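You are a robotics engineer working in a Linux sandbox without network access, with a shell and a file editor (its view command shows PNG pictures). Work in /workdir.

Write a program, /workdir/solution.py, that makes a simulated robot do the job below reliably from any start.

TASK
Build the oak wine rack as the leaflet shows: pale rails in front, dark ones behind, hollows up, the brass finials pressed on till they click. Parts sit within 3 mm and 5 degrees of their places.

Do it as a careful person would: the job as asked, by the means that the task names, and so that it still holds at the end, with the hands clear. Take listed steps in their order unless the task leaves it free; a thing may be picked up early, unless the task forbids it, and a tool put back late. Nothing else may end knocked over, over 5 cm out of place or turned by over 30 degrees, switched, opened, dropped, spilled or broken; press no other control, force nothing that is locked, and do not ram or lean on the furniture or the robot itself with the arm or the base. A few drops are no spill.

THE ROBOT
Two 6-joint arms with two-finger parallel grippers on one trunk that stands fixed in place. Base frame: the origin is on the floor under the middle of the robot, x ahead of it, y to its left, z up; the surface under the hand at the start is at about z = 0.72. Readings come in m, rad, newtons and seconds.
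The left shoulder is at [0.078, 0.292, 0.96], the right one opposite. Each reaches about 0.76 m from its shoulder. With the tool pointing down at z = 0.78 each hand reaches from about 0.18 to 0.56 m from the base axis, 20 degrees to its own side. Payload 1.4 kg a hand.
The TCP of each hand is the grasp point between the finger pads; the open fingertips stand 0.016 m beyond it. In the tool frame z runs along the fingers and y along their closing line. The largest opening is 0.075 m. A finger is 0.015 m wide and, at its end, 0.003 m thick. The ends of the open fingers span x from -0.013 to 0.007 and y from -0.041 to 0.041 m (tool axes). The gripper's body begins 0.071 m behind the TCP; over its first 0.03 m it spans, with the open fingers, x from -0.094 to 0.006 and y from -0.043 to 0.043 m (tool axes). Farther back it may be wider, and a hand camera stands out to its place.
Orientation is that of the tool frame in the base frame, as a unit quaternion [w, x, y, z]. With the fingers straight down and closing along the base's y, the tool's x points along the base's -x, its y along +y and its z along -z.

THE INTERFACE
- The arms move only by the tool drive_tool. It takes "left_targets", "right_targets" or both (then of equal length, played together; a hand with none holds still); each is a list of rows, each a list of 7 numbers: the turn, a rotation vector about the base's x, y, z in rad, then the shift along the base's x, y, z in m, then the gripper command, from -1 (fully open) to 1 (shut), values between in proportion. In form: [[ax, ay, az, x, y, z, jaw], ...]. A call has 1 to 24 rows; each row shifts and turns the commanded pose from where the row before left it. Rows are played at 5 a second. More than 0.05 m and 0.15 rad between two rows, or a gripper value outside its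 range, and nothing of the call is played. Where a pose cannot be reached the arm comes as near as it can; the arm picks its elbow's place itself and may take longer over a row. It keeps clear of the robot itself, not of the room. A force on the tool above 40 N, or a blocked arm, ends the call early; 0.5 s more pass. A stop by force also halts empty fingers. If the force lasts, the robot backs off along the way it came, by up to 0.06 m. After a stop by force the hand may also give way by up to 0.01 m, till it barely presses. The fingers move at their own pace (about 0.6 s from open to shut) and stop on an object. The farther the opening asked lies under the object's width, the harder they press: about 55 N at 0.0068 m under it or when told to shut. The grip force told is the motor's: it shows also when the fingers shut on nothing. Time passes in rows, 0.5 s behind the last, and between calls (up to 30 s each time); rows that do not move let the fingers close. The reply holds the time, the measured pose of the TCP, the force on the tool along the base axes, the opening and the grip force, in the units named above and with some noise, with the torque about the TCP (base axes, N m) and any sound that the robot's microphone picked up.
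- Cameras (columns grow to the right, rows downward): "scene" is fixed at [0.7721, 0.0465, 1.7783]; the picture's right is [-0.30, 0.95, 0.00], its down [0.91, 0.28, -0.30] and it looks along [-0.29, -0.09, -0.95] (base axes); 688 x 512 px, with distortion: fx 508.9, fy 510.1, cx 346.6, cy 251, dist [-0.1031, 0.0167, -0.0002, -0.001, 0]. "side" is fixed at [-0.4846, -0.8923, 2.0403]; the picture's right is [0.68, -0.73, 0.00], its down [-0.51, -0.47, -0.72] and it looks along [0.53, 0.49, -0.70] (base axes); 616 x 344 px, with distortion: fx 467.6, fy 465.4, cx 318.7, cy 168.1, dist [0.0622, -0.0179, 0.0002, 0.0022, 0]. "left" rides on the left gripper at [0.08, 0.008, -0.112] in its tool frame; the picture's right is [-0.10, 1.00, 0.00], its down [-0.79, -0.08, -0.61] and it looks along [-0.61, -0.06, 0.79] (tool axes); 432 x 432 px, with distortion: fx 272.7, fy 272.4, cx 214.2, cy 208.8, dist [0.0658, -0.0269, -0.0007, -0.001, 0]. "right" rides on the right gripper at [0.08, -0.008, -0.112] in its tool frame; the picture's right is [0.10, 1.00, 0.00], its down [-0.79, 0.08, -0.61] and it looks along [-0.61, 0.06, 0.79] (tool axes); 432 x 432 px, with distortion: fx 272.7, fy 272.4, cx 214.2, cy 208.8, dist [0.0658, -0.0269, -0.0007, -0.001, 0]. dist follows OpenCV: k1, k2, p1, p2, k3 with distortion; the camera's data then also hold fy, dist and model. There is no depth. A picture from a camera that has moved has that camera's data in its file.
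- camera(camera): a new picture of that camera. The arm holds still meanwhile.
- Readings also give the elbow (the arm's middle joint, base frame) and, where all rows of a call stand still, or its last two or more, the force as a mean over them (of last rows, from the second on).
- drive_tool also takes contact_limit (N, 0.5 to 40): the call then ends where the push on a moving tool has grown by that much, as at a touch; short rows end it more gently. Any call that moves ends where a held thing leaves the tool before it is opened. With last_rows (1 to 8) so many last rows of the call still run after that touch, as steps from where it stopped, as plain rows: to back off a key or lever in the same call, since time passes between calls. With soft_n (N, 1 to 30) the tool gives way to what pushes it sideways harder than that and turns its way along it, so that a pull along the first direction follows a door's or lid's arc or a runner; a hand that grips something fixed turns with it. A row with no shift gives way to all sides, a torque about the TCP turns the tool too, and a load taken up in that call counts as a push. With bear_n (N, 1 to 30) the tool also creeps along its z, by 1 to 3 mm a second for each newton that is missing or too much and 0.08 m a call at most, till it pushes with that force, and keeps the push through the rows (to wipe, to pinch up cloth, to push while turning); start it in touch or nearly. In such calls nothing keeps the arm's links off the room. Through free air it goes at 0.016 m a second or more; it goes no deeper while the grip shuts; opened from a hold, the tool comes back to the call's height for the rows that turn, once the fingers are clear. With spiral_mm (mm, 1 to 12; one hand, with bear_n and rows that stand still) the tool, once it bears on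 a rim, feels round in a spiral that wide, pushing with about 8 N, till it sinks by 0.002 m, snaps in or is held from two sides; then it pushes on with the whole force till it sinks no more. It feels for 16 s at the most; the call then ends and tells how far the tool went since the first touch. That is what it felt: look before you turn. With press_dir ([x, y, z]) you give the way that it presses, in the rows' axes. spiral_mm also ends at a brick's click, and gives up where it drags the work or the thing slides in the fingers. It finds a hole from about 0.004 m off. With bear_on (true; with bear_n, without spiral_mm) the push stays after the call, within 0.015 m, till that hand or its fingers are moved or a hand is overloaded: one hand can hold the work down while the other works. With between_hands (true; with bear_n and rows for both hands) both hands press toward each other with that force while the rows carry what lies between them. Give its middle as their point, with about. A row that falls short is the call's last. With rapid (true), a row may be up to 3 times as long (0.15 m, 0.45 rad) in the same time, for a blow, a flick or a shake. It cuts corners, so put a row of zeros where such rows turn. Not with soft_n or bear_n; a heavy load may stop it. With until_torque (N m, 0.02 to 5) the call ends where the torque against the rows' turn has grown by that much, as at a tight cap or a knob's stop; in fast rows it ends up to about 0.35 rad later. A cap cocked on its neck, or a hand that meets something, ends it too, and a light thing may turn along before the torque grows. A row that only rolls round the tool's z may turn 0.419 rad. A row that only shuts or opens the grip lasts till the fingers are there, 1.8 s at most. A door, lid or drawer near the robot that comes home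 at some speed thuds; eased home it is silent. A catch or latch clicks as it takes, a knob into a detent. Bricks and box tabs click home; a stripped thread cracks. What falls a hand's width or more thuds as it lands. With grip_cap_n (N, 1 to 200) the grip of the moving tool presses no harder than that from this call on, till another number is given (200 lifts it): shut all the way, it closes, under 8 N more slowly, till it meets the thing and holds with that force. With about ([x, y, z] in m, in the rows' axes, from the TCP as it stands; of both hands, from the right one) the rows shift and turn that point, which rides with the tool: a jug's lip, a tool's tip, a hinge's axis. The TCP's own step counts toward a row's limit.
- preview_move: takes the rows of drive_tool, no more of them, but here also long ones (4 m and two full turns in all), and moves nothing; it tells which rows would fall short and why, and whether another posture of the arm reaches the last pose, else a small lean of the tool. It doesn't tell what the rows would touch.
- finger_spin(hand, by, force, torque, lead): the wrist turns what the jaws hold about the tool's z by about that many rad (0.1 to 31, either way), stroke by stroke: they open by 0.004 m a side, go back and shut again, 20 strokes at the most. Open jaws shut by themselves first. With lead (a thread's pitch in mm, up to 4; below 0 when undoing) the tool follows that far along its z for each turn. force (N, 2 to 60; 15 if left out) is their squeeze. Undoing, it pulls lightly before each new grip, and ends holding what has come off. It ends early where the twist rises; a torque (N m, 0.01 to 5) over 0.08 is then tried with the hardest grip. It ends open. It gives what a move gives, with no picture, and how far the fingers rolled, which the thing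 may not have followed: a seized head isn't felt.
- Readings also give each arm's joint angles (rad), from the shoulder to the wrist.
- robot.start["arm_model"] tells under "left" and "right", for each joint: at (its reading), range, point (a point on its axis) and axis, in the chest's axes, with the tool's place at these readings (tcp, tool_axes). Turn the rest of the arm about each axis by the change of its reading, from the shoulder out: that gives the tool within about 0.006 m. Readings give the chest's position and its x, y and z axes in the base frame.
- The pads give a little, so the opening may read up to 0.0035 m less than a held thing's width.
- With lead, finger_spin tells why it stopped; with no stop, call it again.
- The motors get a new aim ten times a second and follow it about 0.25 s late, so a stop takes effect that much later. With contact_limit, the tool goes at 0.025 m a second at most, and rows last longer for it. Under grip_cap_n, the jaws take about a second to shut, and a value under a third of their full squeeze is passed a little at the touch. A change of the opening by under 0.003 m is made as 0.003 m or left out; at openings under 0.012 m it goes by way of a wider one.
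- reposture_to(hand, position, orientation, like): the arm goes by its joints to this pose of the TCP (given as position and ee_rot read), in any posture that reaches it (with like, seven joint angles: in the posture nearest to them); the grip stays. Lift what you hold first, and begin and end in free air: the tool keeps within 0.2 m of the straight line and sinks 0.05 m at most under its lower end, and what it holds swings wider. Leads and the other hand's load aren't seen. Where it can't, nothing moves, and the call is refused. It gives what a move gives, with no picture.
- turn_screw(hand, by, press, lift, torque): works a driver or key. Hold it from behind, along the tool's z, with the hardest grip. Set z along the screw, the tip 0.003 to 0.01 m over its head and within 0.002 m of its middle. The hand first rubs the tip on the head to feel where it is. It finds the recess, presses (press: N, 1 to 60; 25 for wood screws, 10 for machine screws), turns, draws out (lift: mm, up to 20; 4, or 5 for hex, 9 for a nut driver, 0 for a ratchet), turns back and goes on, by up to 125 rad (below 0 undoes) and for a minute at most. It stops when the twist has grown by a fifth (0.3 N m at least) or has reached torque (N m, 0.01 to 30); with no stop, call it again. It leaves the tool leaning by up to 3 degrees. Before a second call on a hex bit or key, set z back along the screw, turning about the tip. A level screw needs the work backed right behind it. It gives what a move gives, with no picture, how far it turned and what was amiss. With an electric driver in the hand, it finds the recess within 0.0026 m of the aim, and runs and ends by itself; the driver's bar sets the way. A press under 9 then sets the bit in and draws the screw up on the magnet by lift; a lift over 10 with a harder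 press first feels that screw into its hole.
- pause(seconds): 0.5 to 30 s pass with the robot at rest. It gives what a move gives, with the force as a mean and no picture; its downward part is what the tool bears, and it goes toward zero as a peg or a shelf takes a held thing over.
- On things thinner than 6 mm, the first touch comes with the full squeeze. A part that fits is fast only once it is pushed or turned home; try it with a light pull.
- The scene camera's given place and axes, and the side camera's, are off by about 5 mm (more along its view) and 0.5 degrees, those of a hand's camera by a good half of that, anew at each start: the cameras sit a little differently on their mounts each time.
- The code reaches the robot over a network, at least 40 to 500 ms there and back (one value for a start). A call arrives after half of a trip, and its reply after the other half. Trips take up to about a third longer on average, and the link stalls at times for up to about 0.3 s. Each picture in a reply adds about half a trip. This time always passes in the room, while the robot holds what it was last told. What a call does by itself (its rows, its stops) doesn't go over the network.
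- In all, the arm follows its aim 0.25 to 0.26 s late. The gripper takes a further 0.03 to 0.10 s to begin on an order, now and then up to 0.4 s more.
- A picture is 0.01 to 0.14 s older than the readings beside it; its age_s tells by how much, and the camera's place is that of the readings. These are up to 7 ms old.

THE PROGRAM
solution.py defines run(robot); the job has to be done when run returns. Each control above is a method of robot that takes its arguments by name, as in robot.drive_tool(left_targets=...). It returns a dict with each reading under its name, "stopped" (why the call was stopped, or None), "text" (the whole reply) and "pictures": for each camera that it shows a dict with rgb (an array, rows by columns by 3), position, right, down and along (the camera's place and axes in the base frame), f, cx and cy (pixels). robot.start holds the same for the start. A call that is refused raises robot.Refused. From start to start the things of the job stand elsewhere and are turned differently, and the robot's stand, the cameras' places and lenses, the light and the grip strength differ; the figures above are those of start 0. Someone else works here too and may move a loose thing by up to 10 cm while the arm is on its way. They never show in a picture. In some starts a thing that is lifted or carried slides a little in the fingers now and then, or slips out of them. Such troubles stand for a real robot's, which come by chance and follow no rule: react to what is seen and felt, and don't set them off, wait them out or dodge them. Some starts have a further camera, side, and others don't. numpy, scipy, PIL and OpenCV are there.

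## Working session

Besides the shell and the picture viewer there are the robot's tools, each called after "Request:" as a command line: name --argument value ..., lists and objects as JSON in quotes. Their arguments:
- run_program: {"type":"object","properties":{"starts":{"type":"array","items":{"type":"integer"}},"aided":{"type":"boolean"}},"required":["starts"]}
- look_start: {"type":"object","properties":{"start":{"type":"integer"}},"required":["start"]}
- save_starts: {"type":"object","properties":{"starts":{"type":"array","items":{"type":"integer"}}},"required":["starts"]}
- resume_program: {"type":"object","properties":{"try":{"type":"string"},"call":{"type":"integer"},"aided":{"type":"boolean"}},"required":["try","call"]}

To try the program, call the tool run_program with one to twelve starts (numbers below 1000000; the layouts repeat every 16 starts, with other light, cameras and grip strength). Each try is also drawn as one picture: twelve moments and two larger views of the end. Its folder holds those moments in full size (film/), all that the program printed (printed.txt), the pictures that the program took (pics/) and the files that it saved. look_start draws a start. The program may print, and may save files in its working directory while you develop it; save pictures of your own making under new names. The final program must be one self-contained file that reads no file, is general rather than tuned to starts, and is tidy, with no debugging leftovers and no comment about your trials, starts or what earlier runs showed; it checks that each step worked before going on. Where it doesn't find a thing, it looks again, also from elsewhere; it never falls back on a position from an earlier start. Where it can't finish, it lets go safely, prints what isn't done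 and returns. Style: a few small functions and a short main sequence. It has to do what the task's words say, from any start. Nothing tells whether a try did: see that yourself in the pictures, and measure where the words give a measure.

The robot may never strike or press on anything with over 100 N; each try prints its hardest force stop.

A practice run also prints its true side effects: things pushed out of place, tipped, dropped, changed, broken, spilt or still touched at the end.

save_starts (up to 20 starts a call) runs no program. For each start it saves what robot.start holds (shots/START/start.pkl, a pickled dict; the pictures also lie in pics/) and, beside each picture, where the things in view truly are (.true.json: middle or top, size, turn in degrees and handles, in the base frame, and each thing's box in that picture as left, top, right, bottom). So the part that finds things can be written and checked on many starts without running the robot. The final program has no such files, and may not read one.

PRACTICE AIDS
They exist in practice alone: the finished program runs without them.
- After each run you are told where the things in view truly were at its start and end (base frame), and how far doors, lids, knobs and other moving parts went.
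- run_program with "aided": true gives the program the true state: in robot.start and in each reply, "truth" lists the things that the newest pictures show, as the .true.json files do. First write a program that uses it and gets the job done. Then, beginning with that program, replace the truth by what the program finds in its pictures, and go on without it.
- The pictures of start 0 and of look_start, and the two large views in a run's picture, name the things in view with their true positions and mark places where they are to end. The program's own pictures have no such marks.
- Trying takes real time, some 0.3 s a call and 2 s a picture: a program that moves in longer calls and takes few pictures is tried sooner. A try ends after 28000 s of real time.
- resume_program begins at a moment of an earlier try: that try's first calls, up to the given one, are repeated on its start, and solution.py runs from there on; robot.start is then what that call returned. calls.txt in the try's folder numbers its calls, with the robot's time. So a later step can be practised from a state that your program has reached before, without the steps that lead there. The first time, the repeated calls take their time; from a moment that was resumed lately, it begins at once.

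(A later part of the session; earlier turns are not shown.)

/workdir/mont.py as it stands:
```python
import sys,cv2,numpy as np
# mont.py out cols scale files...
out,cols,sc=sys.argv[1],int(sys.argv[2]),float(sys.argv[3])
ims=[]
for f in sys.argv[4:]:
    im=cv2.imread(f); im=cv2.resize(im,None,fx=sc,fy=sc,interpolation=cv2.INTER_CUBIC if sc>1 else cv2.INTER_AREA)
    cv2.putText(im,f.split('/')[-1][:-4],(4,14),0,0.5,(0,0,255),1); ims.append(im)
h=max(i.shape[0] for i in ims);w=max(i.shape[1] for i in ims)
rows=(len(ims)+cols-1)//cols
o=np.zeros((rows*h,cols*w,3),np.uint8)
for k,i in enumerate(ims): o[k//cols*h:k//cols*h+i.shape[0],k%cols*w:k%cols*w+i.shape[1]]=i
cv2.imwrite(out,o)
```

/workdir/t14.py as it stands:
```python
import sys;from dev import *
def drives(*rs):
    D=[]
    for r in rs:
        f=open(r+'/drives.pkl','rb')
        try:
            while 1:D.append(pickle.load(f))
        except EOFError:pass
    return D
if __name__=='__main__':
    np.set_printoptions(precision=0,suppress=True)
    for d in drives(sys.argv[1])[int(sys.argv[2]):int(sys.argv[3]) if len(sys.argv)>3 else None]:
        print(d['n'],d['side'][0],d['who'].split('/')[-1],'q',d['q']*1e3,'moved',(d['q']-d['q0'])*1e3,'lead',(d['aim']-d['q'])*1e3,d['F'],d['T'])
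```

```bash
cd /workdir && cat src/k_job.py dev.py lib.py lv.py dry.py
```

```text
# ---------------------------------------------------------------- the job

SURROUNDINGS = Shape([box((-260, 600), (-900, 900), (-60, -18), "table"), box((195, 400), (-900, 900), (-18, 600), "table")])
UNSEEN = Shape([box((-260, 200), (-450, 450), (-60, 120), "table")])


def loose(rig, kind=None):
    fitted = [seat.part for seat in rig.seats]
    return [part for part in rig.parts if part not in fitted and not part.carrier and kind in (None, part.kind)]


def take_stock(rig, name):
    """Take a picture, forget the loose parts that it contradicts, and look in it for all that are lost."""
    view = rig.view(name)
    edges = rig.study([view])
    if (support(edges) or 0) < 0.55:
        return False
    for part in loose(rig):
        if support(edges, part, 40) is not None and support(edges, part) < 0.3:
            rig.lose(part)
    for kind in COUNTS:
        find_parts(rig, view, kind)
    for part in loose(rig):
        points = apply(part.pose, spine(part.shape, 0.01))
        if part in rig.unchecked and view.shows(view.project(points)).mean() > 0.7 and np.linalg.norm(points.mean(0) - view.pose[:3, 3]) < 0.38:
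            check_part(rig, view, part)
    return True


def survey(rig, spot, arm=None):
    """Look with a hand's camera at a place on the mat, keeping above all that may stand there."""
    points = apply(rig.base.pose, np.add(spot, [(0.04, 0, 0), (-0.04, 0, 0), (0, 0.04, 0), (0, -0.04, 0)]))
    arm = arm or rig.arms[int(points[:, 1].mean() < 0)]
    park(rig, rig.other(arm))
    return bool(watch(rig, arm, points, [Thing("unseen", UNSEEN, rig.base.pose)])) and take_stock(rig, arm.side)


def get_bearings(rig):
    """Find the kit, and learn how the arms' readings differ from the truth."""
    rig.fixtures.append(Thing("unseen", UNSEEN, pose([0.5, 0, TABLE + 0.018])))
    for arm in rig.arms:
        rig.find_fingers(arm, rig.robot.start["pictures"][arm.side])
        rig.anchor(arm)
    for arm in sorted(rig.arms, key=lambda arm: -arm.sign * arm.pose[1, 3]):
        park(rig, arm)
    if not any(find_base(rig, rig.view(name)) for name in ("scene", "left", "right", "scene")):
        raise Trouble("the base board is not in sight")
    rig.fixtures[-1] = Thing("surroundings", SURROUNDINGS, rig.base.pose)
    take_stock(rig, "scene")
    for arm in rig.arms:
        looks = [take_stock(rig, arm.side)] + [survey(rig, (x, y * arm.sign, 0), arm) for x, y in ((-0.05, 0.05), (-0.15, 0.27), (0, 0.27))]
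        if sum(looks) < 2:
            raise Trouble(f"the {arm.side} camera does not agree with the others")


def search(rig):
    """Look for lost parts from above, and then from near by, beginning where they were last."""
    for arm in rig.arms:
        park(rig, arm)
    take_stock(rig, "scene")
    spots = [np.array([x, y, 0]) for x in (-0.17, -0.03, 0.11) for y in (-0.4, -0.24, -0.08, 0.08, 0.24, 0.4)]
    while spots and rig.lost and not any(arm.held for arm in rig.arms):
        last = apply(inv(rig.base.pose), rig.lost[-1].pose[:3, 3])
        spots.sort(key=lambda spot: np.linalg.norm(spot - last))
        survey(rig, spots.pop(0))


def seat_holds(rig, seat, arm, grips):
    shorts = (0, 0.01, 0.02, 0.03) if seat.depth > 0.04 else (0,)
    return holds(arm, seat.kind, grips, seated_pose(rig, seat), seat.depth + 0.02, rig.obstacles(), shorts)


def through_cost(hold, offers):
    """What it costs to go on to the seat without changing this hold."""
    return min((offer.cost for offer in offers if (offer.arm, offer.grip) == (hold.arm, hold.grip)), default=9)


def picks_at(rig, part, place, grips):
    things = rig.obstacles(but=[part])
    return [hold for arm in rig.arms for hold in holds(arm, part.kind, [grip for grip in grips if grip.pickable], place, 0.04, things)]


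def choose_pick(rig, seat, offers):
    """The part and the hold on it that lead most easily to one of the holds at the seat."""
    side, picks = apply(inv(rig.base.pose), peg_tips(rig, seat))[:, 1].mean(), []
    for part in loose(rig, seat.kind):
        crossing = apply(inv(rig.base.pose), part.pose[:3, 3])[1] * side < -0.001
        picks += [(hold.cost + 0.5 * crossing, part, hold) for hold in picks_at(rig, part, part.pose, grips_of(part.kind))]
    if not picks:
        raise Trouble(f"no {seat.kind} can be picked up")
    picks.sort(key=lambda pick: pick[0])
    plans = [(cost + hold.grip.cost + through_cost(hold, offers), part, hold) for cost, part, hold in picks]
    if min(plan[0] for plan in plans) > 2:
        distinct = {(hold.arm, hold.grip): (cost, part, hold) for cost, part, hold in reversed(picks)}
        passable = ((cost + meeting.cost, part, hold) for cost, part, hold in sorted(distinct.values(), key=lambda pick: pick[0])[:30]
                    if (meeting := find_meeting(rig, hold.arm, hold.grip, seat.kind, offers, rig.obstacles(but=[part]))))
        plans += itertools.islice(passable, 6)
    return min(plans, key=lambda plan: plan[0])[1:]


def deliver(rig, seat, arm, offers):
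    """Bring the held part to its seat, by way of the other hand where that is easier; else lay it down more handily."""
    for passes in range(3):
        grip, other = Grip(inv(arm.held.local), arm.grip.width, 0, arm.grip.pickable), rig.other(arm)
        own = seat_holds(rig, seat, arm, [grip])
        park(rig, other)
        meeting = None if own and own[0].cost < 1.5 else find_meeting(rig, arm, grip, seat.kind, offers, rig.obstacles())
        if own and not (meeting and meeting.cost < own[0].cost and not passes):
            return place(rig, seat, own[0])
        if not meeting and not passes:
            detours = [Hold(other, way, None, 0) for way in grips_of(seat.kind) if way.pickable and way.tool[2, 2] < -0.5]
            meeting = find_meeting(rig, arm, grip, seat.kind, rig.random.permutation(detours), rig.obstacles())
        if not meeting:
            break
        hand_over(rig, arm, meeting)
        arm = other
    put_down(rig, arm, offers)


def free_places(rig, part):
    """Poses in which a part could rest on the mat clear of all else, in random order."""
    things = rig.obstacles()
    grid = itertools.product(np.arange(-0.19, 0.11, 0.02), np.arange(-0.34, 0.35, 0.02), range(0, 360, 45), RESTS[part.kind])
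    for x, y, yaw, tilt in rig.random.permutation(list(grid)):
        T = pose([x, y, 0], turn(Z * yaw * DEG)) @ at_rest(part.shape, tilt)
        on_mat = (np.abs(apply(T, part.shape.bounds)[:, :2] + [0.045, 0]) < [0.16, 0.36]).all()
        if on_mat and clearance(things, apply(rig.base.pose @ raised(T, 0.02), part.shape.skin)) > 0.019:
            yield rig.base.pose @ T


def put_down(rig, arm, offers=()):
    """Lay the held part on the mat, if possible so that it can be picked up for one of the offered holds."""
    part, things = arm.held, rig.obstacles()
    grip, wanted = Grip(inv(part.local), arm.grip.width, 0, arm.grip.pickable), list({offer.grip: 0 for offer in offers})
    places = ((T, hold) for T in free_places(rig, part) for hold in holds(arm, part.kind, [grip], T, 0.04, things, (0, 0.005, 0.015, 0.03)))
    options = [(hold.cost - T[2, 2] + min((again.cost + through_cost(again, offers) for again in picks_at(rig, part, T, wanted)), default=9), T, hold)
               for T, hold in itertools.islice(places, 30)]
    if not options:
        raise Trouble(f"there is no room to put the {part.kind} down")
    _, T, hold = min(options, key=lambda option: option[0])
    rig.travel(arm, arm.joints_for(raised(T, 0.04) @ hold.tool))
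    rig.look([arm.side], [part])
    rig.slide(arm, raised(T, hold.short - 0.001) @ hold.twin @ inv(part.local), 0.04, free=False)
    let_go(rig, arm, T @ hold.twin, hold.short)
    part.loosen(RESTING)


def fetch(rig, seat, offers):
    """Pick up a part for the seat, once it has been seen from near by."""
    take_stock(rig, "scene")
    part, hold = choose_pick(rig, seat, offers)
    if part in rig.unchecked:
        survey(rig, apply(inv(rig.base.pose), part.pose[:3, 3]), hold.arm)
        part, hold = choose_pick(rig, seat, offers)
    park(rig, rig.other(hold.arm))
    pick(rig, part, hold)


def work_on(rig, seat):
    """Take a seat as far towards done as all goes well."""
    if not seat.part:
        offers = sorted((hold for arm in rig.arms for hold in seat_holds(rig, seat, arm, grips_of(seat.kind))),
                        key=lambda hold: hold.cost + hold.grip.cost)
        if not any(arm.held for arm in rig.arms):
            fetch(rig, seat, offers)
        deliver(rig, seat, next(arm for arm in rig.arms if arm.held), offers)
    if seat.part:
        drive_home(rig, seat)


def recover(rig, seat, trouble):
    """Get the hands clear and find out how things lie now."""
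    for arm in rig.arms:
        if arm.held and arm.opening < arm.grip.width - 0.008:
            rig.lose(arm.held)
            arm.held = None
    if isinstance(trouble, Missing) and trouble.part in rig.parts and not trouble.part.carrier:
        rig.lose(trouble.part)
        seat.part = None
    for arm in rig.arms:
        if arm.room(arm.q, arm.opening, rig.obstacles(arm), arm.held) < 0.01:
            if not arm.held and arm.opening > 0.008:
                rig.drive(arm, [arm.aim], max(arm.opening, 0.044))
            with contextlib.suppress(Trouble):
                rig.slide(arm, raised(arm.pose, seat.depth + 0.01) if arm.held else backed(arm.pose, 0.04), free=False)
    search(rig)


def fill(rig, seat):
    """Work on a seat, getting over troubles on the way; returns whether it is done."""
    for _ in range(8):
        try:
            work_on(rig, seat)
        except Trouble as trouble:
            print(f"{seat.kind}, tier {seat.tier + 1}: {trouble}")
            with contextlib.suppress(Trouble):
                recover(rig, seat, trouble)
        if seat.done:
            break
    return seat.done


def leave(rig):
    """Lay down what is still held, and take the hands away."""
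    for arm in sorted(rig.arms, key=lambda arm: bool(arm.held)):
        with contextlib.suppress(Trouble):
            if arm.held:
                put_down(rig, arm)
        with contextlib.suppress(Trouble):
            park(rig, arm)


def run(robot):
    rig = Rig(robot)
    try:
        get_bearings(rig)
        for seat in rig.seats:
            if not fill(rig, seat) and seat.kind != "finial":
                break
    except Trouble as trouble:
        print(trouble)
    leave(rig)
    undone = [f"{seat.kind} (tier {seat.tier + 1})" for seat in rig.seats if not seat.done]
    print("Not done: " + ", ".join(undone) if undone else "The rack is built.")
import sys;sys.path.insert(0,'/workdir')
import lib
from lib import *
import os,re
LOG=None
def log(*a,**k):
    global LOG
    if LOG is None: LOG=open('log.txt','w')
    print(*a,file=LOG,flush=True,**k)
NPIC=[0]
def dump(E,tag=''):
    NPIC[0]+=1;os.makedirs('o',exist_ok=True)
    cv2.imwrite('o/%03d_%s.jpg'%(NPIC[0],tag),tile([draw(e,1.5 if e.view.rgb.shape[1]<500 else 1.27) for e in E],len(E)),[cv2.IMWRITE_JPEG_QUALITY,88])
def tool_at(p,pitch=0,yaw=0): return pose(p,turn(Z*yaw*DEG)@turn(-Y*pitch*DEG)@DOWN)

class Spy:
    def __init__(s,r): s.n=0;s.r=r;s.start=r.start;s.Refused=r.Refused;s.truth=r.start.get('truth')
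    def __getattr__(s,n):
        def f(**k):
            o=getattr(s.r,n)(**k);s.n+=1
            if o.get('truth'): s.truth=o['truth']
            if o.get('stopped'): log('   STOP',n,o['stopped'],'call',s.n)
            if o.get('heard'): log('   HEARD',n,o['heard'],'call',s.n,'F',o.get('left_contact_force'),o.get('right_contact_force'))
            for l in o.get('text','').split('\n'):
                if n!='camera' and not re.match(r'(clock|left|right|chest|truth|stop|heard)',l) and l.strip(): log('   TEXT',l[:300])
            return o
        return f
START=[int((re.findall(r'start(\d+)',os.getcwd()) or [0])[0])]
def true_off(rig,part):
    t=getattr(rig.robot,'truth',None)
    if not t or part.kind=='finial': return ''
    c=apply(inv(rig.base.pose)@part.pose,part.shape.bounds.mean(0))+origin(START[0]);x=min(t,key=lambda x:np.linalg.norm(x['centre']-c));d=(c-x['centre'])*1e3
    return 'est-true %s tilt %s'%(d,x.get('tilt')) if np.linalg.norm(d)<30 else ''
_study=Rig.study
def study(self,views,watched=()):
    names=[next((a.side for a in self.arms if a.camera is v.camera),'scene') for v in views]
    before=[w.pose for w in watched];ab=[a.pose for a in self.arms];t0=time.time()
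    if SNAP[0]: snap(self,'s/%03d.pkl'%(NPIC[0]+1),views=views,watched=watched,truth=getattr(self.robot,'truth',None))
    E=_study(self,views,watched);dump(E,'_'.join(names))
    log(' look#%d'%NPIC[0],names,[None if support([e]) is None else float(round(support([e]),2)) for e in E],*['%s d%s'%(a.side[0],gap(a.pose,b)*1e3) for a,b in zip(self.arms,ab) if a.side in names],
        *['| %s %s d%s %s'%(w.kind,None if support(E,w) is None else round(support(E,w),2),gap(w.pose,b)*1e3,true_off(self,w)) for w,b in zip(watched,before)])
    return E
SNAP=[True]
Rig.study=study
_step=Rig.step
STEPS=[]
def step(self,arm,change,**k):
    q,l=arm.q.copy(),arm.aim-arm.q;_step(self,arm,change,**k);log('   step want',change*1e3,'got',(arm.q-q)*1e3,'lead',(arm.aim-arm.q)*1e3,'F',self.reply[arm.side+'_contact_force'])
Rig.step=step
_settle=Rig.settle
def settle(self,arm,errors,tol):
    e=errors()[0];r=_settle(self,arm,errors,tol);log('  settle',e*1e3,'->',errors()[0]*1e3);return r
Rig.settle=settle
_slide=Rig.slide
def slide(self,arm,goal,*a,**k):
    d=gap(goal,arm.pose);_slide(self,arm,goal,*a,**k);log('  slide',d[:3]*1e3,'left',gap(goal,arm.pose)*1e3,'F',self.reply[arm.side+'_contact_force'],'w %.1f'%(arm.opening*1e3))
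Rig.slide=slide
_travel=Rig.travel
def travel(self,arm,goal,*a,**k):
    t0=time.process_time();_travel(self,arm,goal,*a,**k);log('  travel',arm.side,'left',(goal-arm.q)*1e3,'cpu %.1f'%(time.process_time()-t0),'clock',self.reply['clock'])
Rig.travel=travel
def desc(h):
    T=h.grip.tool;return '%s p%s z%s y%s c%.2f s%d'%(h.arm.side[0],(T[:3,3]*1e3).round().astype(int),T[:3,2].round(1),T[:3,1].round(1),h.cost,h.short*1e3)

def snap(rig,path,**extra):
    os.makedirs(os.path.dirname(path) or '.',exist_ok=True)
    names={id(v):k for k,v in {**SHAPES,'BASE':BASE,'STAND':STAND,'robot':rig.robot,'reply':rig.reply}.items()}
    for v in extra.get('views',()): names[id(v.features)]='features'
    class P(pickle.Pickler):
        def persistent_id(s,o): return names.get(id(o))
    with open(path,'wb') as f: P(f).dump(dict(rig=rig,call=getattr(rig.robot,'n',0),**extra))
def unsnap(path,robot=None):
    class U(pickle.Unpickler):
        def persistent_load(s,k): return {**SHAPES,'BASE':BASE,'STAND':STAND,'robot':robot,'reply':robot and robot.start,'features':None}[k]
    d=U(open(path,'rb')).load()
    for v in d.get('views',()): v.features=v.rgb.astype(np.float32)@TO_FEATURES.T
    return d

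_drive=Rig.drive
DRIVES=[]
def drive(self,arm,aims,*a,**k):
    q,aim=arm.q.copy(),arm.aim.copy()
    try: _drive(self,arm,aims,*a,**k)
    finally:
        with open('drives.pkl','ab') as f: pickle.dump(dict(side=arm.side,q0=q,aim0=aim,aims=np.array(aims),q=arm.q.copy(),aim=arm.aim.copy(),who=sys._getframe(2).f_code.co_name+'/'+sys._getframe(3).f_code.co_name+'/'+sys._getframe(4).f_code.co_name,held=arm.held and arm.held.kind,F=self.reply[arm.side+'_contact_force'],T=self.reply[arm.side+'_ft_torque'],n=self.robot.n),f)
Rig.drive=drive

def wrap(name,before=None,after=None):
    f=getattr(lib,name)
    def g(*a,**k):
        if before: before(*a,**k)
        r=f(*a,**k)
        if after: after(r,*a,**k)
        return r
    setattr(lib,name,g);globals()[name]=g
def rel(rig,T): return '%s tilt%.0f yaw%.0f'%((apply(inv(rig.base.pose),T[:3,3])*1e3).round().astype(int),np.arccos(np.clip(T[2,2],-1,1))/DEG,np.arctan2(T[1,0],T[0,0])/DEG)
_fp=lib.find_parts
def fp(rig,views,kind):
    n=len(rig.parts);_fp(rig,views,kind)
    if len(rig.parts)>n: log('  found',kind,*[rel(rig,p.pose) for p in rig.parts[n:]],sep=' | ')
    elif any(p.kind==kind for p in rig.lost): log('  none',kind,*['%.2f,%.2f %s'%(a,s,rel(rig,T)) for a,s,T in rig.found[:2]],sep=' | ')
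lib.find_parts=fp
_lose=Rig.lose
def lose(self,part): log('  LOSE',part.kind,rel(self,part.pose));_lose(self,part)
Rig.lose=lose
def at_seat(rig,seat):
    i=rig.seats.index(seat);log('== seat',i,seat.kind,seat.pegs,'call',rig.robot.n,'clock',rig.reply['clock'],time.strftime('%H:%M:%S'));snap(rig,'call%d.pkl'%rig.robot.n)
wrap('work_on',at_seat)
wrap('pick',lambda rig,part,hold:log('- pick',rel(rig,part.pose),desc(hold)))
wrap('place',lambda rig,seat,hold:(log('- place',desc(hold),'call',rig.robot.n),snap(rig,'call%d.pkl'%rig.robot.n)))
wrap('hand_over',lambda rig,giver,m:(log('- hand_over',desc(m.take),rel(rig,giver.links(m.q)[6,0]@giver.held.local),'call',rig.robot.n),snap(rig,'call%d.pkl'%rig.robot.n)))
wrap('put_down',lambda rig,arm,*a:log('- put_down'))
wrap('recover',lambda rig,seat,t:(log('- RECOVER',t,'call',rig.robot.n),snap(rig,'call%d.pkl'%rig.robot.n)))
wrap('survey',lambda rig,spot,arm=None:log('- survey',arm and arm.side,np.round(spot,2)))
wrap('check_part',None,lambda r,rig,view,part:log('  check',part.kind,rel(rig,part.pose),part not in rig.unchecked,*['%.2f/%.0f'%(a,np.arccos(np.clip(T[2,2],-1,1))/DEG) for a,s,T in rig.found[:3]]))
wrap('press',lambda rig,part,*a:log('- press',part.kind,a,'call',rig.robot.n),lambda r,rig,*a:log('  pressed',rig.snaps))
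wrap('drive_home',lambda rig,seat:log('  heights',(seat.depth-sunk(rig,seat.part,seat))*1e3,'astray %.1f'%(astray(rig,seat.part,seat)*1e3)))
wrap('leave',lambda rig:(log('- leave call',rig.robot.n,'clock',rig.reply['clock'],time.strftime('%H:%M:%S')),snap(rig,'call%d.pkl'%rig.robot.n)))
def guarded(robot):
    try: lib.run(Spy(robot))
    except (Exception,SystemExit):
        import traceback;log(traceback.format_exc());print('CRASH')
LIMIT=[4]
def _count(rig,seat,t):
    LIMIT[0]-=1
    if LIMIT[0]<0: raise SystemExit
wrap('recover',None,lambda r,*a:_count(*a))
import glob,pickle,time,sys
for _f in sorted(glob.glob('/workdir/src/*.py')): exec(compile(open(_f).read(),_f,'exec'))
np.set_printoptions(precision=2,suppress=True,linewidth=200)
def draw(E,sc=2):
    v=E.view;im=v.rgb[...,::-1].copy();m=(v.free==0);b=m^(cv2.erode(m.astype(np.uint8),np.ones((3,3)))>0);im[b]=(0,255,0)
    im=cv2.resize(im,None,fx=sc,fy=sc,interpolation=cv2.INTER_CUBIC);px=v.project(E.points());r=E.misfit()
    for p,w,e in zip(px,E.weight,r): cv2.circle(im,tuple((((p+0.5)*sc-0.5)*16).astype(int).tolist()),12,(255,0,255) if w==0 else (255,255,0) if abs(e)<1.2 else (0,0,255),-1,cv2.LINE_AA,4)
    return im
def tile(ims,cols):
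    h=max(i.shape[0] for i in ims);w=max(i.shape[1] for i in ims);o=np.zeros(((len(ims)+cols-1)//cols*h,cols*w,3),np.uint8)
    for k,i in enumerate(ims): o[k//cols*h:k//cols*h+i.shape[0],k%cols*w:k%cols*w+i.shape[1]]=i
    return o
def nominal(O):
    L=[]
    for s,k in[(1,'pale rail'),(-1,'dark rail')]:
        L+=[(k,pose(O+np.array([-20,s*y,12])*MM)) for y in(180,236,292)]
        L+=[('post',pose(O+np.array([x,s*352,34])*MM)) for x in(80,18,-44,-106)]
        L+=[('tie',pose(O+np.array([-163,s*110,13])*MM,turn(Z*np.pi/2)))]
        L+=[('finial',pose(O+np.array([-183,s*y,15])*MM)) for y in(245,300)]
    return L
def origin(s):
    import json
    t=json.load(open(f'/workdir/shots/{s%16}/pics/000_scene.true.json'))['things']
    p=[x['centre'] for x in t if x['name']=='pale neck rail']
    return np.array([p[0][0]+0.02,min(q[1] for q in p)-0.18,0.738])
import sys,re
# compact log view: lv.py file from to
L=open(sys.argv[1]).read().split('\n');a,b=int(sys.argv[2]),int(sys.argv[3]) if len(sys.argv)>3 else 10**9
def sq(m):
    try: return '['+' '.join(('%.1f'%float(x)).rstrip('0').rstrip('.').replace('-0','-') if abs(float(x))>=0.05 else '0' for x in m.group(1).replace(',',' ').split())+']'
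    except ValueError: return m.group(0)
for i,l in enumerate(L):
    if (a<=i+1<=b if a>=0 else i>=len(L)+a) and (len(sys.argv)<5 or re.search(sys.argv[4],l)):
        l=re.sub(r' [lr] d\[[^\]]*\]','',l) if 'look' in l else l
        h,_,t=l.partition('|') if 'look' in l else ('','',l)
        print(i+1,(h+re.sub(r'\[([^\]]*)\]',sq,t)).replace("'",'')[:230])
# dry run of the planner with a perfect fake robot
import os;os.environ['OMP_NUM_THREADS']='1'
import lib
from lib import *
class Fake: pass
def desc(h):
    T=h.grip.tool;return '%s p%s z%s y%s c%.2f s%d'%(h.arm.side[0],(T[:3,3]*1e3).round().astype(int),T[:3,2].round(1),T[:3,1].round(1),h.cost,h.short*1e3)
def fdrive(self,arm,aims,opening=None,rest=2,rapid=False):
    if opening is not None: arm.opening=max(opening,arm.grip.width if arm.held else 0)
Rig.drive=fdrive
def ffollow(self,arm,path,speed,opening=None):
    arm.q=arm.aim=np.array(path[-1]);fdrive(self,arm,None,opening);INFO.append(len(path)) if speed>0.1 and len(path)>1 else 0
Rig.follow=ffollow
Rig.look=lambda *a,**k:None
lib.seen=lambda *a:True
lib.take_stock=lambda *a:True
_pp=lib.pressing_pose
def fpp(rig,point):
    arm,tool=_pp(rig,point);q=arm.joints_for(tool);g=jacobian(arm.links(q)[:,0],point)[2]/STIFFNESS;INFO.append('press %s give %s z%s'%(arm.side[0],(g*1e3).round().astype(int),tool[:3,2].round(1))+(' WEAK' if np.abs(g).sum()>0.024 else ''));return arm,tool
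lib.pressing_pose=fpp
def fgrasp(rig,part,hold):
    part.reset(inv(hold.grip.tool),spread(0,0),hold.arm);hold.arm.held,hold.arm.grip=part,hold.grip;hold.arm.opening=hold.grip.width
    INFO.append('G '+desc(hold))
lib.grasp=fgrasp
lib.engage=lambda rig,arm,seat,twin,cams:(rig.slide(arm,raised(seated_pose(rig,seat),seat.depth+0.006)@twin@inv(arm.held.local)),INFO.append('cams%d'%len(cams)))
Rig.settle_at=lambda *a:0
_place=lib.place
def fplace(rig,seat,hold): INFO.append('P c%.2f s%d'%(hold.cost,hold.short*1e3));return _place(rig,seat,hold)
lib.place=fplace
_pd=lib.put_down
def fpd(rig,arm,*a): INFO.append('PUTDOWN');_pd(rig,arm,*a)
lib.put_down=fpd
def make(s,lying=None):
    r=Fake();r.start=pickle.load(open(f'shots/{s}/start.pkl','rb'));rig=Rig(r);O=origin(s)
    rig.base.reset(pose(O),spread(0,0))
    for k,T in nominal(O):
        p=next(p for p in rig.lost if p.kind==k);rig.lost.remove(p);rig.parts.append(p)
        if k=='finial' and lying is not None and lying: T=pose(T[:3,3]-Z*0.004,turn(Z*lying.pop())@turn(X*np.pi/2))
        p.reset(T,spread(0,0))
    rig.fixtures.append(Thing('s',SURROUNDINGS,pose(O)));return rig,O
if __name__=='__main__':
  for s in map(int,sys.argv[2:]):
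    rig,O=make(s,list(np.random.default_rng(s).uniform(0,6.28,4)) if 'l' in sys.argv[1] else None);print('==',s,O);INFO=[]
    for a in rig.arms: park(rig,a)
    for i,seat in enumerate(rig.seats):
        INFO=[];t0=time.time()
        try:
            if 'f' in sys.argv[1] and seat.kind!='finial' or 'd' in sys.argv[1] and seat.kind!='dark rail': raise KeyError
            for _ in range(3):
                if not seat.part: work_on(rig,seat)
        except Trouble as t: INFO.append('TROUBLE '+str(t))
        except KeyError: INFO=None
        if not seat.part:
            held=[a.held for a in rig.arms if a.held];p=held[0] if held else loose(rig,seat.kind)[0];p.reset(seated_pose(rig,seat),spread(0,0));seat.part=p
            for a in rig.arms: a.held=None;a.q=a.aim=PARKED*[a.sign,1,1,1,a.sign,a.sign]
        if INFO is not None and ('v' in sys.argv[1] or 'TROUBLE' in str(INFO) or 'cams1' in INFO or str(INFO).count('G ')>1): print(i,seat.kind,seat.pegs,*INFO,'%.0fs'%(time.time()-t0),flush=True)
```

```bash
cd /workdir && grep -n "== seat\|RECOVER\|LOSE\|HEARD\|STOP" runs/018_start2/log.txt | tail -40; cat solution.py; cat t25.py
```

```text
48:== seat 0 dark rail [0, 1] call 21 clock 63.2 09:05:47
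96:== seat 1 pale rail [2, 3] call 78 clock 171.6 09:07:55
130:== seat 2 post [0] call 116 clock 243.9 09:09:23
160:== seat 3 post [1] call 150 clock 319.8 09:11:09
187:== seat 4 post [2] call 180 clock 384.9 09:12:36
229:== seat 5 post [3] call 225 clock 465.9 09:14:16
269:== seat 6 dark rail [0, 1] call 268 clock 543.8 09:16:03
325:== seat 7 pale rail [2, 3] call 333 clock 674.6 09:19:04
356:== seat 8 post [0] call 369 clock 742.7 09:20:44
390:== seat 9 post [1] call 404 clock 814.5 09:22:17
420:== seat 10 post [2] call 437 clock 876.2 09:23:42
448:== seat 11 post [3] call 468 clock 935.5 09:25:02
481:== seat 12 dark rail [0, 1] call 503 clock 1000.3 09:26:37
528:- RECOVER the dark rail has not gone over its pegs call 558
533:== seat 12 dark rail [0, 1] call 562 clock 1132.4 09:29:22
553:== seat 13 pale rail [2, 3] call 586 clock 1173.9 09:30:30
596:== seat 14 tie [0, 2] call 634 clock 1278.9 09:33:02
634:== seat 15 tie [1, 3] call 677 clock 1366.0 09:35:14
676:== seat 16 finial [0] call 725 clock 1460.7 09:37:42
725:- RECOVER the finial is not seen where it should be call 777
726:  LOSE finial [ 81 109 249] tilt0 yaw-15
804:== seat 16 finial [0] call 818 clock 1711.3 09:43:07
860:- RECOVER the finial does not go over its pegs call 873
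865:== seat 16 finial [0] call 877 clock 1847.5 09:50:04
908:- RECOVER the finial does not go over its pegs call 920
913:== seat 16 finial [0] call 923 clock 1951.1 09:56:22
956:- RECOVER the finial does not go over its pegs call 965
import sys;sys.path.insert(0,'/workdir')
from dev import *
import dev
class Spy2(Spy):
    def drive_tool(s,**k):
        p=s.r.preview_move(**k);log('PREVIEW',p['text'][:1500])
        o=Spy.__getattr__(s,'drive_tool')(**k);log('REPLY',[k for k in o],re.sub('truth.*','',o['text'])[:2500]);return o
def run(robot):
    spy=Spy2(robot);rig=unsnap('/workdir/runs/018_start30/call131.pkl',spy)['rig'];spy.n=131;dev.START[0]=30
    def stop(*a): raise SystemExit
    lib.close_in=stop
    try: work_on(rig,rig.seats[3])
    except (Exception,SystemExit):
        import traceback;log(traceback.format_exc())
from dev import *
from t14 import drives
def info(rig,arm,q,op=0.044):
    L=arm.foot@link_poses(q)[:,0];h=hand_points(round(op/MM));P=apply(L[6],h[:,:3]);st=rig.fixtures[0]
    d=st.shape.distance(apply(inv(st.pose),P))-h[:,3];k=d.argmin()
    b=rod((0,0,-70),(0,0,40),40).distance(P-arm.foot[:3,3])-h[:,3];j=b.argmin()
    print('q',q,'stand %.1f'%(d[k]*1e3),h[k]*1e3,P[k]*1e3,'| base %.1f'%(b[j]*1e3),h[j]*1e3,'| true room %.1f'%(arm.room(q,op,[st])*1e3))
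rig=unsnap('runs/018_start30/call131.pkl')['rig'];arm=rig.arms[1]
info(rig,arm,arm.angles([0.058, -0.185, 0.0, 2.517, 0.695, 1.288, 0.272]))
d=[d for d in drives('runs/018_start30') if d['n']==134][0]
for q in d['aims'][9:]: info(rig,arm,q)
print()
rig=unsnap('runs/018_start13/call582.pkl')['rig'];arm=rig.arms[0]
for d in drives('runs/018_start13'):
    if d['side']=='left' and 570<d['n']<592: print(d['n'],d['who'],(d['aim']-d['q'])*1e3)
d=[d for d in drives('runs/018_start13') if d['n']==585][0]
for q in d['aims']: info(rig,arm,q)
```

```bash
cd /workdir && python3 lv.py runs/018_start2/log.txt 505 552; echo ......; python3 lv.py runs/018_start2/log.txt 676 760
```

```text
505 - place l p[1 -3 3] z[0.5 0.6 -.6] y[0 0.7 0.7] c0.07 s0 call 531
506   travel left left [3 2.8 2.5 1.8 -.7 -3.9] cpu 0.4 clock 1081.5
507   travel right left [-5 -4.8 3.2 -9.3 4.8 0.3] cpu 0.0 clock 1086.2
508  look#137 [left, right, scene] [0.77, 0.88, 0.82]  dark rail 0.74 d[-.7 -.6 0.3 -.6 0 -1.7] est-true [-.7 0.5 0.8] tilt 0
509   slide [1.2 2 -18] left [2 1.9 4.5 -5.8 -7 5.7] F [3.2 -2.4 0.2] w 33.0
510  look#138 [left, right] [0.81, 0.9]  dark rail 0.76 d[-.2 -.1 -.7 -.3 1.2 -2] est-true [0.2 0.5 0.8] tilt 1
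511    step want [4.4 0 -7.6 0 0 -3.7] got [0.7 -6 5.8 -8.6 -.4 -4.1] lead [6.7 -9.9 -25.7 3 -8.6 -7.4] F [-1.1 0.2 -1.3]
512    step want [4.5 0 0 -3.9 0 0] got [3.5 -.7 -3.8 -24.5 -1.2 -2.7] lead [7.7 -9.3 -21.9 14.3 -7.3 -4.7] F [3.4 -1.3 -.8]
513    step want [0 0 0 22.5 9.3 4.6] got [1.8 -2.6 4.4 9.7 17 4] lead [5.9 -6.6 -26.3 27.1 -.9 5.2] F [2 -1 -1]
514    step want [0 0 0 13.6 -8 2] got [1.1 -6.3 8.5 3.8 -10 -.2] lead [4.8 -.3 -34.8 36.9 -6.1 7.3] F [2.8 -1.7 -.7]
515    step want [0 6.8 0 0 -6.4 0] got [-1.1 1.8 -7.1 19.3 -3.9 2.1] lead [5.8 18.6 -27.7 17.6 -8.6 5.2] F [-1.7 0.1 -1.3]
516    step want [0 15.1 -15.5 0 -2.8 0] got [1.1 9.4 -20.1 0.6 -3.6 3.8] lead [4.8 24.4 -23 17.1 -7.8 1.4] F [-3.1 1.9 -2.6]
517    step want [0 8.8 0 0 0 -6.1] got [0.1 5.9 -.6 0 -.7 -9.3] lead [4.7 27.3 -22.4 17 -7 -3.1] F [-2.4 0.3 -1]
518    step want [0 0 0 3.8 0 0] got [0.1 2.6 -.7 4.8 0.7 0.8] lead [4.5 24.7 -21.7 16 -7.8 -3.8] F [-2.4 0.5 -1]
519   settle [1 1.4 0.6 2.3 1.3 1 -.2 -.3] -> [0.2 0 0.1 0.2 -.1 -.1 0.1 -.3]
520  look#139 [left, right] [0.81, 0.9]  dark rail 0.71 d[0.6 1.1 1 -.9 -2.1 2.9] est-true [-.4 -.1 1.6] tilt 0
521    step want [0 0 0 0 -5.9 0] got [0.2 3.2 -5.2 1.2 -.8 -1.2] lead [4.3 22.3 -17.1 14.2 -12.4 -1.6] F [-3.6 1.8 -1.9]
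522    step want [0 0 0 0 -5.9 0] got [0.4 2.5 -3.1 2.6 -7.8 1.6] lead [3.9 19.7 -13.9 11.6 -10.6 -3.2] F [-3.5 0.6 -1.9]
523   settle [0 -.8 -.2 -.4 -1 -.4 0.2 -.2] -> [-.4 0.1 0.2 0 -.1 -.3 0.3 -.4]
524  look#140 [left, right] [0.81, 0.9]  dark rail 0.74 d[0.1 0.1 -.1 0.7 -.1 0.6] est-true [-.3 -.2 0.8] tilt 1
525    step want [0 18.9 0 0 0 0] got [-.1 11.3 13.2 -8.6 0.6 -.9] lead [3.8 27.8 -27.2 19.6 -10.8 -1.5] F [1 0.1 -.4]
526   slide [-.4 -.5 -35.6] left [-2.6 -1.7 -.9 3.9 10.6 -.9] F [-.3 -.1 0] w 33.0
527  look#141 [left, right] [0.76, 0.89]  dark rail 0.78 d[-.3 -.1 -.5 -.5 0.7 0.7] est-true [-.2 0.1 0.4] tilt 1
528 - RECOVER the dark rail has not gone over its pegs call 558
529   slide [0 0 52] left [0 0.6 -.2 3 7.6 1] F [-3 1.3 -.9] w 33.0
530   travel left left [2.5 -1.2 8.2 -6 0.4 4.4] cpu 0.0 clock 1128.2
531   travel right left [2.3 29.1 -24.8 6.4 0.8 -3.2] cpu 0.0 clock 1132.4
532  look#142 [scene] [0.81]
533 == seat 12 dark rail [0 1] call 562 clock 1132.4 09:29:22
534 - place l p[1 -2 3] z[0.5 0.6 -.6] y[0 0.7 0.7] c0.07 s0 call 562
535   travel left left [-1.4 6.6 -11 1.3 3.8 -.8] cpu 0.0 clock 1141.9
536   travel right left [-7.5 1 -18.7 8.1 6.6 1.3] cpu 0.0 clock 1146.6
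537  look#143 [left, right, scene] [0.77, 0.89, 0.81]  dark rail 0.76 d[0 -.3 0.6 0.3 -1.1 0.2] est-true [-.3 0.2 1.1] tilt 0
538   slide [-.2 -3.8 -14.5] left [0.1 0 3.2 -3.1 -6.6 3.2] F [4 -1.4 -.5] w 33.0
539  look#144 [left, right] [0.79, 0.91]  dark rail 0.77 d[-.2 0.1 -.9 -.3 2.1 -1.6] est-true [-.1 -.4 1.4] tilt 1
540    step want [0 0 0 -4.8 0 -3.7] got [-1.6 -6.7 22.9 -25.7 3.5 -4.1] lead [-3.7 -12.5 -12.1 7.2 1.2 -6.4] F [0.7 -.4 -1.6]
541    step want [0 -5 0 0 3.9 0] got [-1.3 -.9 -2.1 1.6 7.2 0.2] lead [-2.4 -16.6 -10 5.6 2.5 -6.6] F [1.3 -.4 -1.4]
542    step want [0 -4 0 0 0 0] got [0.1 -.3 -1.7 0.5 -.3 0.4] lead [-2.5 -20.3 -8.2 5.2 2.8 -7] F [0.2 0.5 -1.4]
543   settle [0 0 0.5 0.7 -.3 0.7 -.1 -.4] -> [0 0.5 0.5 -.4 0.3 0.5 0 0.1]
544  look#145 [left, right] [0.79, 0.91]  dark rail 0.74 d[0.2 -.1 0.3 -.7 -.3 0.6] est-true [-.5 -.2 0.6] tilt 0
545    step want [0 15.8 0 0 0 0] got [1.6 10.9 6.2 -4 0.2 1.3] lead [-3.8 22.5 -14.7 8.4 3 -7.3] F [-2.2 1.3 -1.9]
546    step want [0 4.9 0 0 0 0] got [-.3 0.5 0.2 -.1 0.2 0.5] lead [-3.5 26.9 -14.8 8.5 2.7 -7.8] F [-1 0.3 -.8]
547    step want [0 4.3 0 0 0 0] got [-.5 17.1 -8.1 3.4 0.3 -.9] lead [-3 14.1 -6.8 5 2.4 -6.9] F [-2.7 1.8 -.7]
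548   slide [-1.3 1 -28.7] left [-.2 0.1 -1 0.5 1 -3.6] F [2.9 -.7 -.8] w 33.0
549  look#146 [left, right] [0.73, 0.91]  dark rail 0.76 d[-.4 -.8 -.6 -.3 0.5 -4] est-true [0.2 0.5 1.1] tilt 0
550   slide [-27.6 22.2 27.7] left [1.9 2.5 3.9 -5.4 -7 4.2] F [1.7 -1.6 0.6] w 46.0
551  look#147 [left, right] [0.74, 0.91]  dark rail 0.76 d[-.2 -.3 0 0.3 -3 -.4] est-true [0.2 0.1 0.6] tilt 0
552   heights [0 0] astray 0.5
......
676 == seat 16 finial [0] call 725 clock 1460.7 09:37:42
677  look#180 [scene] [0.84]
678   travel right left [11 6.7 -5 0.4 0.7 6.4] cpu 0.1 clock 1474.7
679 - pick [-183 245 15] tilt0 yaw5 l p[-8 0 5] z[0.8 0 -.6] y[0 1 0] c0.42 s0
680   travel left left [-7.1 -6.9 2.5 -18.3 4.5 -1.1] cpu 0.2 clock 1482.2
681  look#181 [left] [0.6]  finial 0.76 d[0 -.1 0 -.2 0 -.9] 
682   slide [20.2 8.7 -13.4] left [-.8 2.8 -.1 -1.7 1.9 -2.7] F [-.5 -.7 1.2] w 41.1
683  look#182 [left] [0.63]  finial 0.76 d[0.1 0.2 0 -.1 -.2 7.6] 
684   slide [10.2 11.7 -10.9] left [-1.5 1.2 -.3 0.5 1.1 1.1] F [-1 -1 0.6] w 41.1
685    step want [1.8 0 0 7.1 0 0] got [1.6 1.4 -3 19.2 -3.5 0.1] lead [8 12 -1.3 -4.5 -7.4 8.6] F [-.5 0 0.2]
686    step want [0 0 0 -5 5.8 -3.3] got [1.4 0.4 -.2 -5 10.5 -5.6] lead [6.6 11.6 -1.2 -15.2 3 -2.2] F [0.6 -1.5 -.5]
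687   settle [-1.5 1.2 -.3 0 0.1 0.1] -> [-.1 -.7 0.9 -.3 -.5 -.3]
688   slide [0 0 40] left [-.9 -1.4 -.7 0.4 1.4 -6.5] F [0.2 -.3 -1] w 20.5
689  look#183 [left] [0.7]  finial 0.85 d[-.2 0.1 -.4 3.4 -1.9 -1.1] 
690 - place l p[-7 0 4] z[0.8 0 -.6] y[0 1 0] c0.08 s0 call 739
691   travel left left [-.7 -3 -5.1 1.6 -3.2 4.4] cpu 0.2 clock 1507.6
692   travel right left [-1.9 -8.1 -3.5 3.4 0.4 -8] cpu 0.0 clock 1513.6
693  look#184 [left, right] [0.68, 0.8]  finial 0.88 d[-.6 -.2 0.2 -1.7 -2 -.1] 
694   slide [-.5 -4.2 -12] left [0.6 -1.4 7.3 0.2 -13.1 3] F [-.1 0.2 -1.3] w 20.5
695  look#185 [left, right] [0.59, 0.78]  finial 0.92 d[-.1 0 -.3 -.8 -6 0.7] 
696    step want [0 -7.7 0 -5.7 -3.8 2.6] got [-.2 -3.9 -.7 -1.8 -3.5 3.7] lead [-7.3 -23.1 -4.9 -11.4 -6 4.7] F [0.9 -1 -1.5]
697    step want [0 0 -6.1 0 0 0] got [-.3 -3 -5 -1 -3.6 0.3] lead [-6.9 -20.2 -8.8 -10.4 -2.4 4.4] F [1.5 -.3 -.5]
698    step want [0 0 0 0 0 11.1] got [-.2 -.1 -.5 0.3 -1.5 6.7] lead [-6.7 -20.1 -8.3 -10.7 -.9 8.8] F [0.2 0.3 -1.1]
699    step want [0 0 0 0 0 10.1] got [-.3 0.2 -11.2 1.8 -.3 9.6] lead [-6.5 -20.2 2.8 -12.5 -.6 9.4] F [-.6 0.8 -1]
700    step want [0 0 12.6 0 0 4.9] got [0.1 -4.9 18.1 -10 -.3 8.6] lead [-6.5 -15.4 4.5 -2.5 -.3 5.7] F [2.7 -.5 -.7]
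701    step want [0 0 6 0 0 0] got [-1.1 -.9 11.8 0.4 0.6 0.7] lead [-5.4 -14.4 1.2 -2.9 -.9 5] F [2.4 -.7 0]
702    step want [0 0 0 -6 6.5 -9.2] got [-.5 -.3 1.6 -.4 6.5 -6.9] lead [-4.9 -14.1 -.4 -12.1 6.7 -6.1] F [2.5 -.6 0.3]
703    step want [0 0 0 -7.6 7.1 -8.2] got [-.7 -2 7.5 -13.6 6.2 -10.8] lead [-4.2 -12.2 -7.8 -6 7.6 -3.5] F [2.6 0.1 -.4]
704    step want [0 0 0 0 5.8 -5.3] got [0.6 -.9 4.8 -2.3 -.1 0.2] lead [-4.8 -11.2 -12.7 -3.7 13.5 -9] F [3.5 -1.4 0.4]
705    step want [0 0 -4.3 0 5.8 -5.1] got [-.9 0.1 -.8 -.8 9.8 -5] lead [-3.9 -11.3 -16.2 -3 9.5 -9.1] F [-.4 1.2 -1]
706   settle [1 -.9 2.3 0 -.3] -> [0.3 -.6 1.1 -.2 0.5]
707  look#186 [left, right] [0.59, 0.78]  finial 0.84 d[0 0.1 0.2 -1.7 -4.5 0.7] 
708    step want [0 -3.3 0 0 0 -8.5] got [-.7 -.9 -.1 -3.7 6.1 -9.6] lead [-3.5 -13.5 -15.5 -.1 3.8 -8] F [2.3 -1 0.3]
709    step want [0 0 0 0 0 -9.8] got [-.1 0.1 -5 3.5 -.1 -7.5] lead [-3.4 -13.7 -10.5 -3.7 4 -10.3] F [-.4 0.1 -1.4]
710   settle [0.2 -.6 0.9 -.2 0.7] -> [-.8 -.1 -.1 0.3 0.8]
711  look#187 [left, right] [0.62, 0.79]  finial 0.85 d[-.2 -.1 0 -2 -3.5 -.5] 
712   settle [-.7 0.1 -.2 0.4 1] -> [-.7 0.1 -.2 0.4 1]
713    step want [0 19.3 0 0 0 0] got [-1.2 4.4 7.1 -5.5 2.1 -6.9] lead [-2.4 29.5 -16.9 1.4 3 -3.7] F [-.6 -.1 0.7]
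714    step want [0 6.7 0 0 0 0] got [0.5 10 0.5 0 -1.8 -.3] lead [-2.8 26.2 -17.4 1.3 4.8 -3.4] F [-1.1 1.1 -.2]
715    step want [0 3.6 0 0 0 0] got [-.6 12.3 -12.2 2.7 2.7 -.5] lead [-2.2 17.6 -5.1 -1.4 2.1 -2.9] F [-1.9 -.7 -.6]
716   slide [-2 1.3 -1.9] left [-1.2 0.7 -1.6 1.5 3.9 -9.2] F [-.3 0.1 -.8] w 20.5
717  look#188 [left, right] [0.52, 0.77]  finial 0.64 d[0 0 0 0 0 0] 
718   slide [-33.6 8.6 28.7] left [-3.3 -.4 -1.9 1.6 5 0.3] F [2.8 -.9 0.6] w 41.6
719  look#189 [left, right] [0.61, 0.79]  finial 0.68 d[0.5 -.2 1.4 -.1 -.2 0] 
720   heights [1.4] astray 0.6
721 - press finial (array([0 0 0]), 0.002, (19, 25, 31, 37)) call 773
722   travel right left [-3.4 11.4 -13.4 8.4 6.4 -.6] cpu 0.1 clock 1575.3
723   travel left left [1.6 0 0.7 -2.1 -5.4 8.5] cpu 0.0 clock 1580.1
724  look#190 [left] [0.38]  finial 0.4 d[0 0 0 0 0 0] 
725 - RECOVER the finial is not seen where it should be call 777
726   LOSE finial [81 109 249] tilt0 yaw-15
727   travel left left [-6.6 2 3.7 -1.8 -.8 -5.5] cpu 0.0 clock 1587.0
728  look#191 [scene] [0.83]
729   none | finial | 0.25,0.17 [-220 -301 -3] tilt0 yaw0 | 0.26,0.16 [-224 -165 -7] tilt90 yaw-46
730 - survey None [0.1 0.1 0]
731   travel left left [4.4 2.8 0.8 -2.2 -4.2 4] cpu 0.0 clock 1594.5
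732  look#192 [left] [0.76]
733   none | finial | 0.35,0.15 [88 136 11] tilt90 yaw-77 | 0.27,0.15 [86 138 11] tilt90 yaw-176
734 - survey None [0 0.1 0]
735   travel left left [-2.1 6.2 -12.4 4.1 -.7 3.2] cpu 0.0 clock 1600.0
736  look#193 [left] [0.75]
737   none | finial | 0.32,0.24 [-159 -138 11] tilt90 yaw-53 | 0.28,0.24 [-160 -138 11] tilt90 yaw42
738 - survey None [0.1 0.2 0]
739   travel left left [1.6 -2 -2.4 9.6 -5.3 4.1] cpu 0.0 clock 1606.3
740  look#194 [left] [0.86]
741   none | finial | 0.38,0.14 [90 136 11] tilt90 yaw50 | 0.38,0.14 [87 136 11] tilt90 yaw-58
742 - survey None [0 0.2 0]
743   travel left left [3.8 -10.3 8.2 2.4 -1.4 3.1] cpu 0.0 clock 1611.5
744  look#195 [left] [0.76]
745   none | finial | 0.48,0.17 [-103 125 19] tilt90 yaw-2 | 0.47,0.17 [-103 125 19] tilt90 yaw-6
746 - survey None [0.1 -.1 0]
747   travel left left [2.8 7 -9 10.5 -1.7 3.7] cpu 0.0 clock 1617.7
748 - survey None [0 -.1 0]
749   travel right left [-8.5 -13 -.9 7.1 7.8 -9.6] cpu 0.0 clock 1622.3
750  look#196 [right] [0.86]
751   none | finial | 0.34,0.26 [82 -134 19] tilt90 yaw-89 | 0.29,0.28 [-3 -135 19] tilt90 yaw86
752 - survey None [-.2 0.1 0]
753   travel right left [-2.6 16.6 -17.4 5.2 5.3 -.8] cpu 0.0 clock 1629.5
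754   travel left left [5.7 -5.7 -11.8 1.6 -3.6 2.6] cpu 0.0 clock 1633.0
755  look#197 [left] [0.85]
756   none | finial | 0.33,0.29 [-111 17 19] tilt90 yaw-5 | 0.36,0.22 [-111 124 19] tilt90 yaw-9
757 - survey None [-.2 0.2 0]
758   travel left left [0.9 8.6 -1.8 1.9 -4.4 2.3] cpu 0.0 clock 1638.8
759  look#198 [left] [0.86]
760   none | finial | 0.30,0.29 [-111 14 19] tilt90 yaw-5 | 0.29,0.29 [-110 15 19] tilt90 yaw-176
```

```bash
cd /workdir && ls runs/018_start2/o | sed -n 184,192p; python3 mont.py v/a.jpg 2 0.9 runs/018_start2/o/189_* runs/018_start2/o/190_* runs/018_start2/o/141_* runs/018_start2/o/188_*
```

```text
184_left_right.jpg
185_left_right.jpg
186_left_right.jpg
187_left_right.jpg
188_left_right.jpg
189_left_right.jpg
190_left.jpg
191_scene.jpg
192_left.jpg
```

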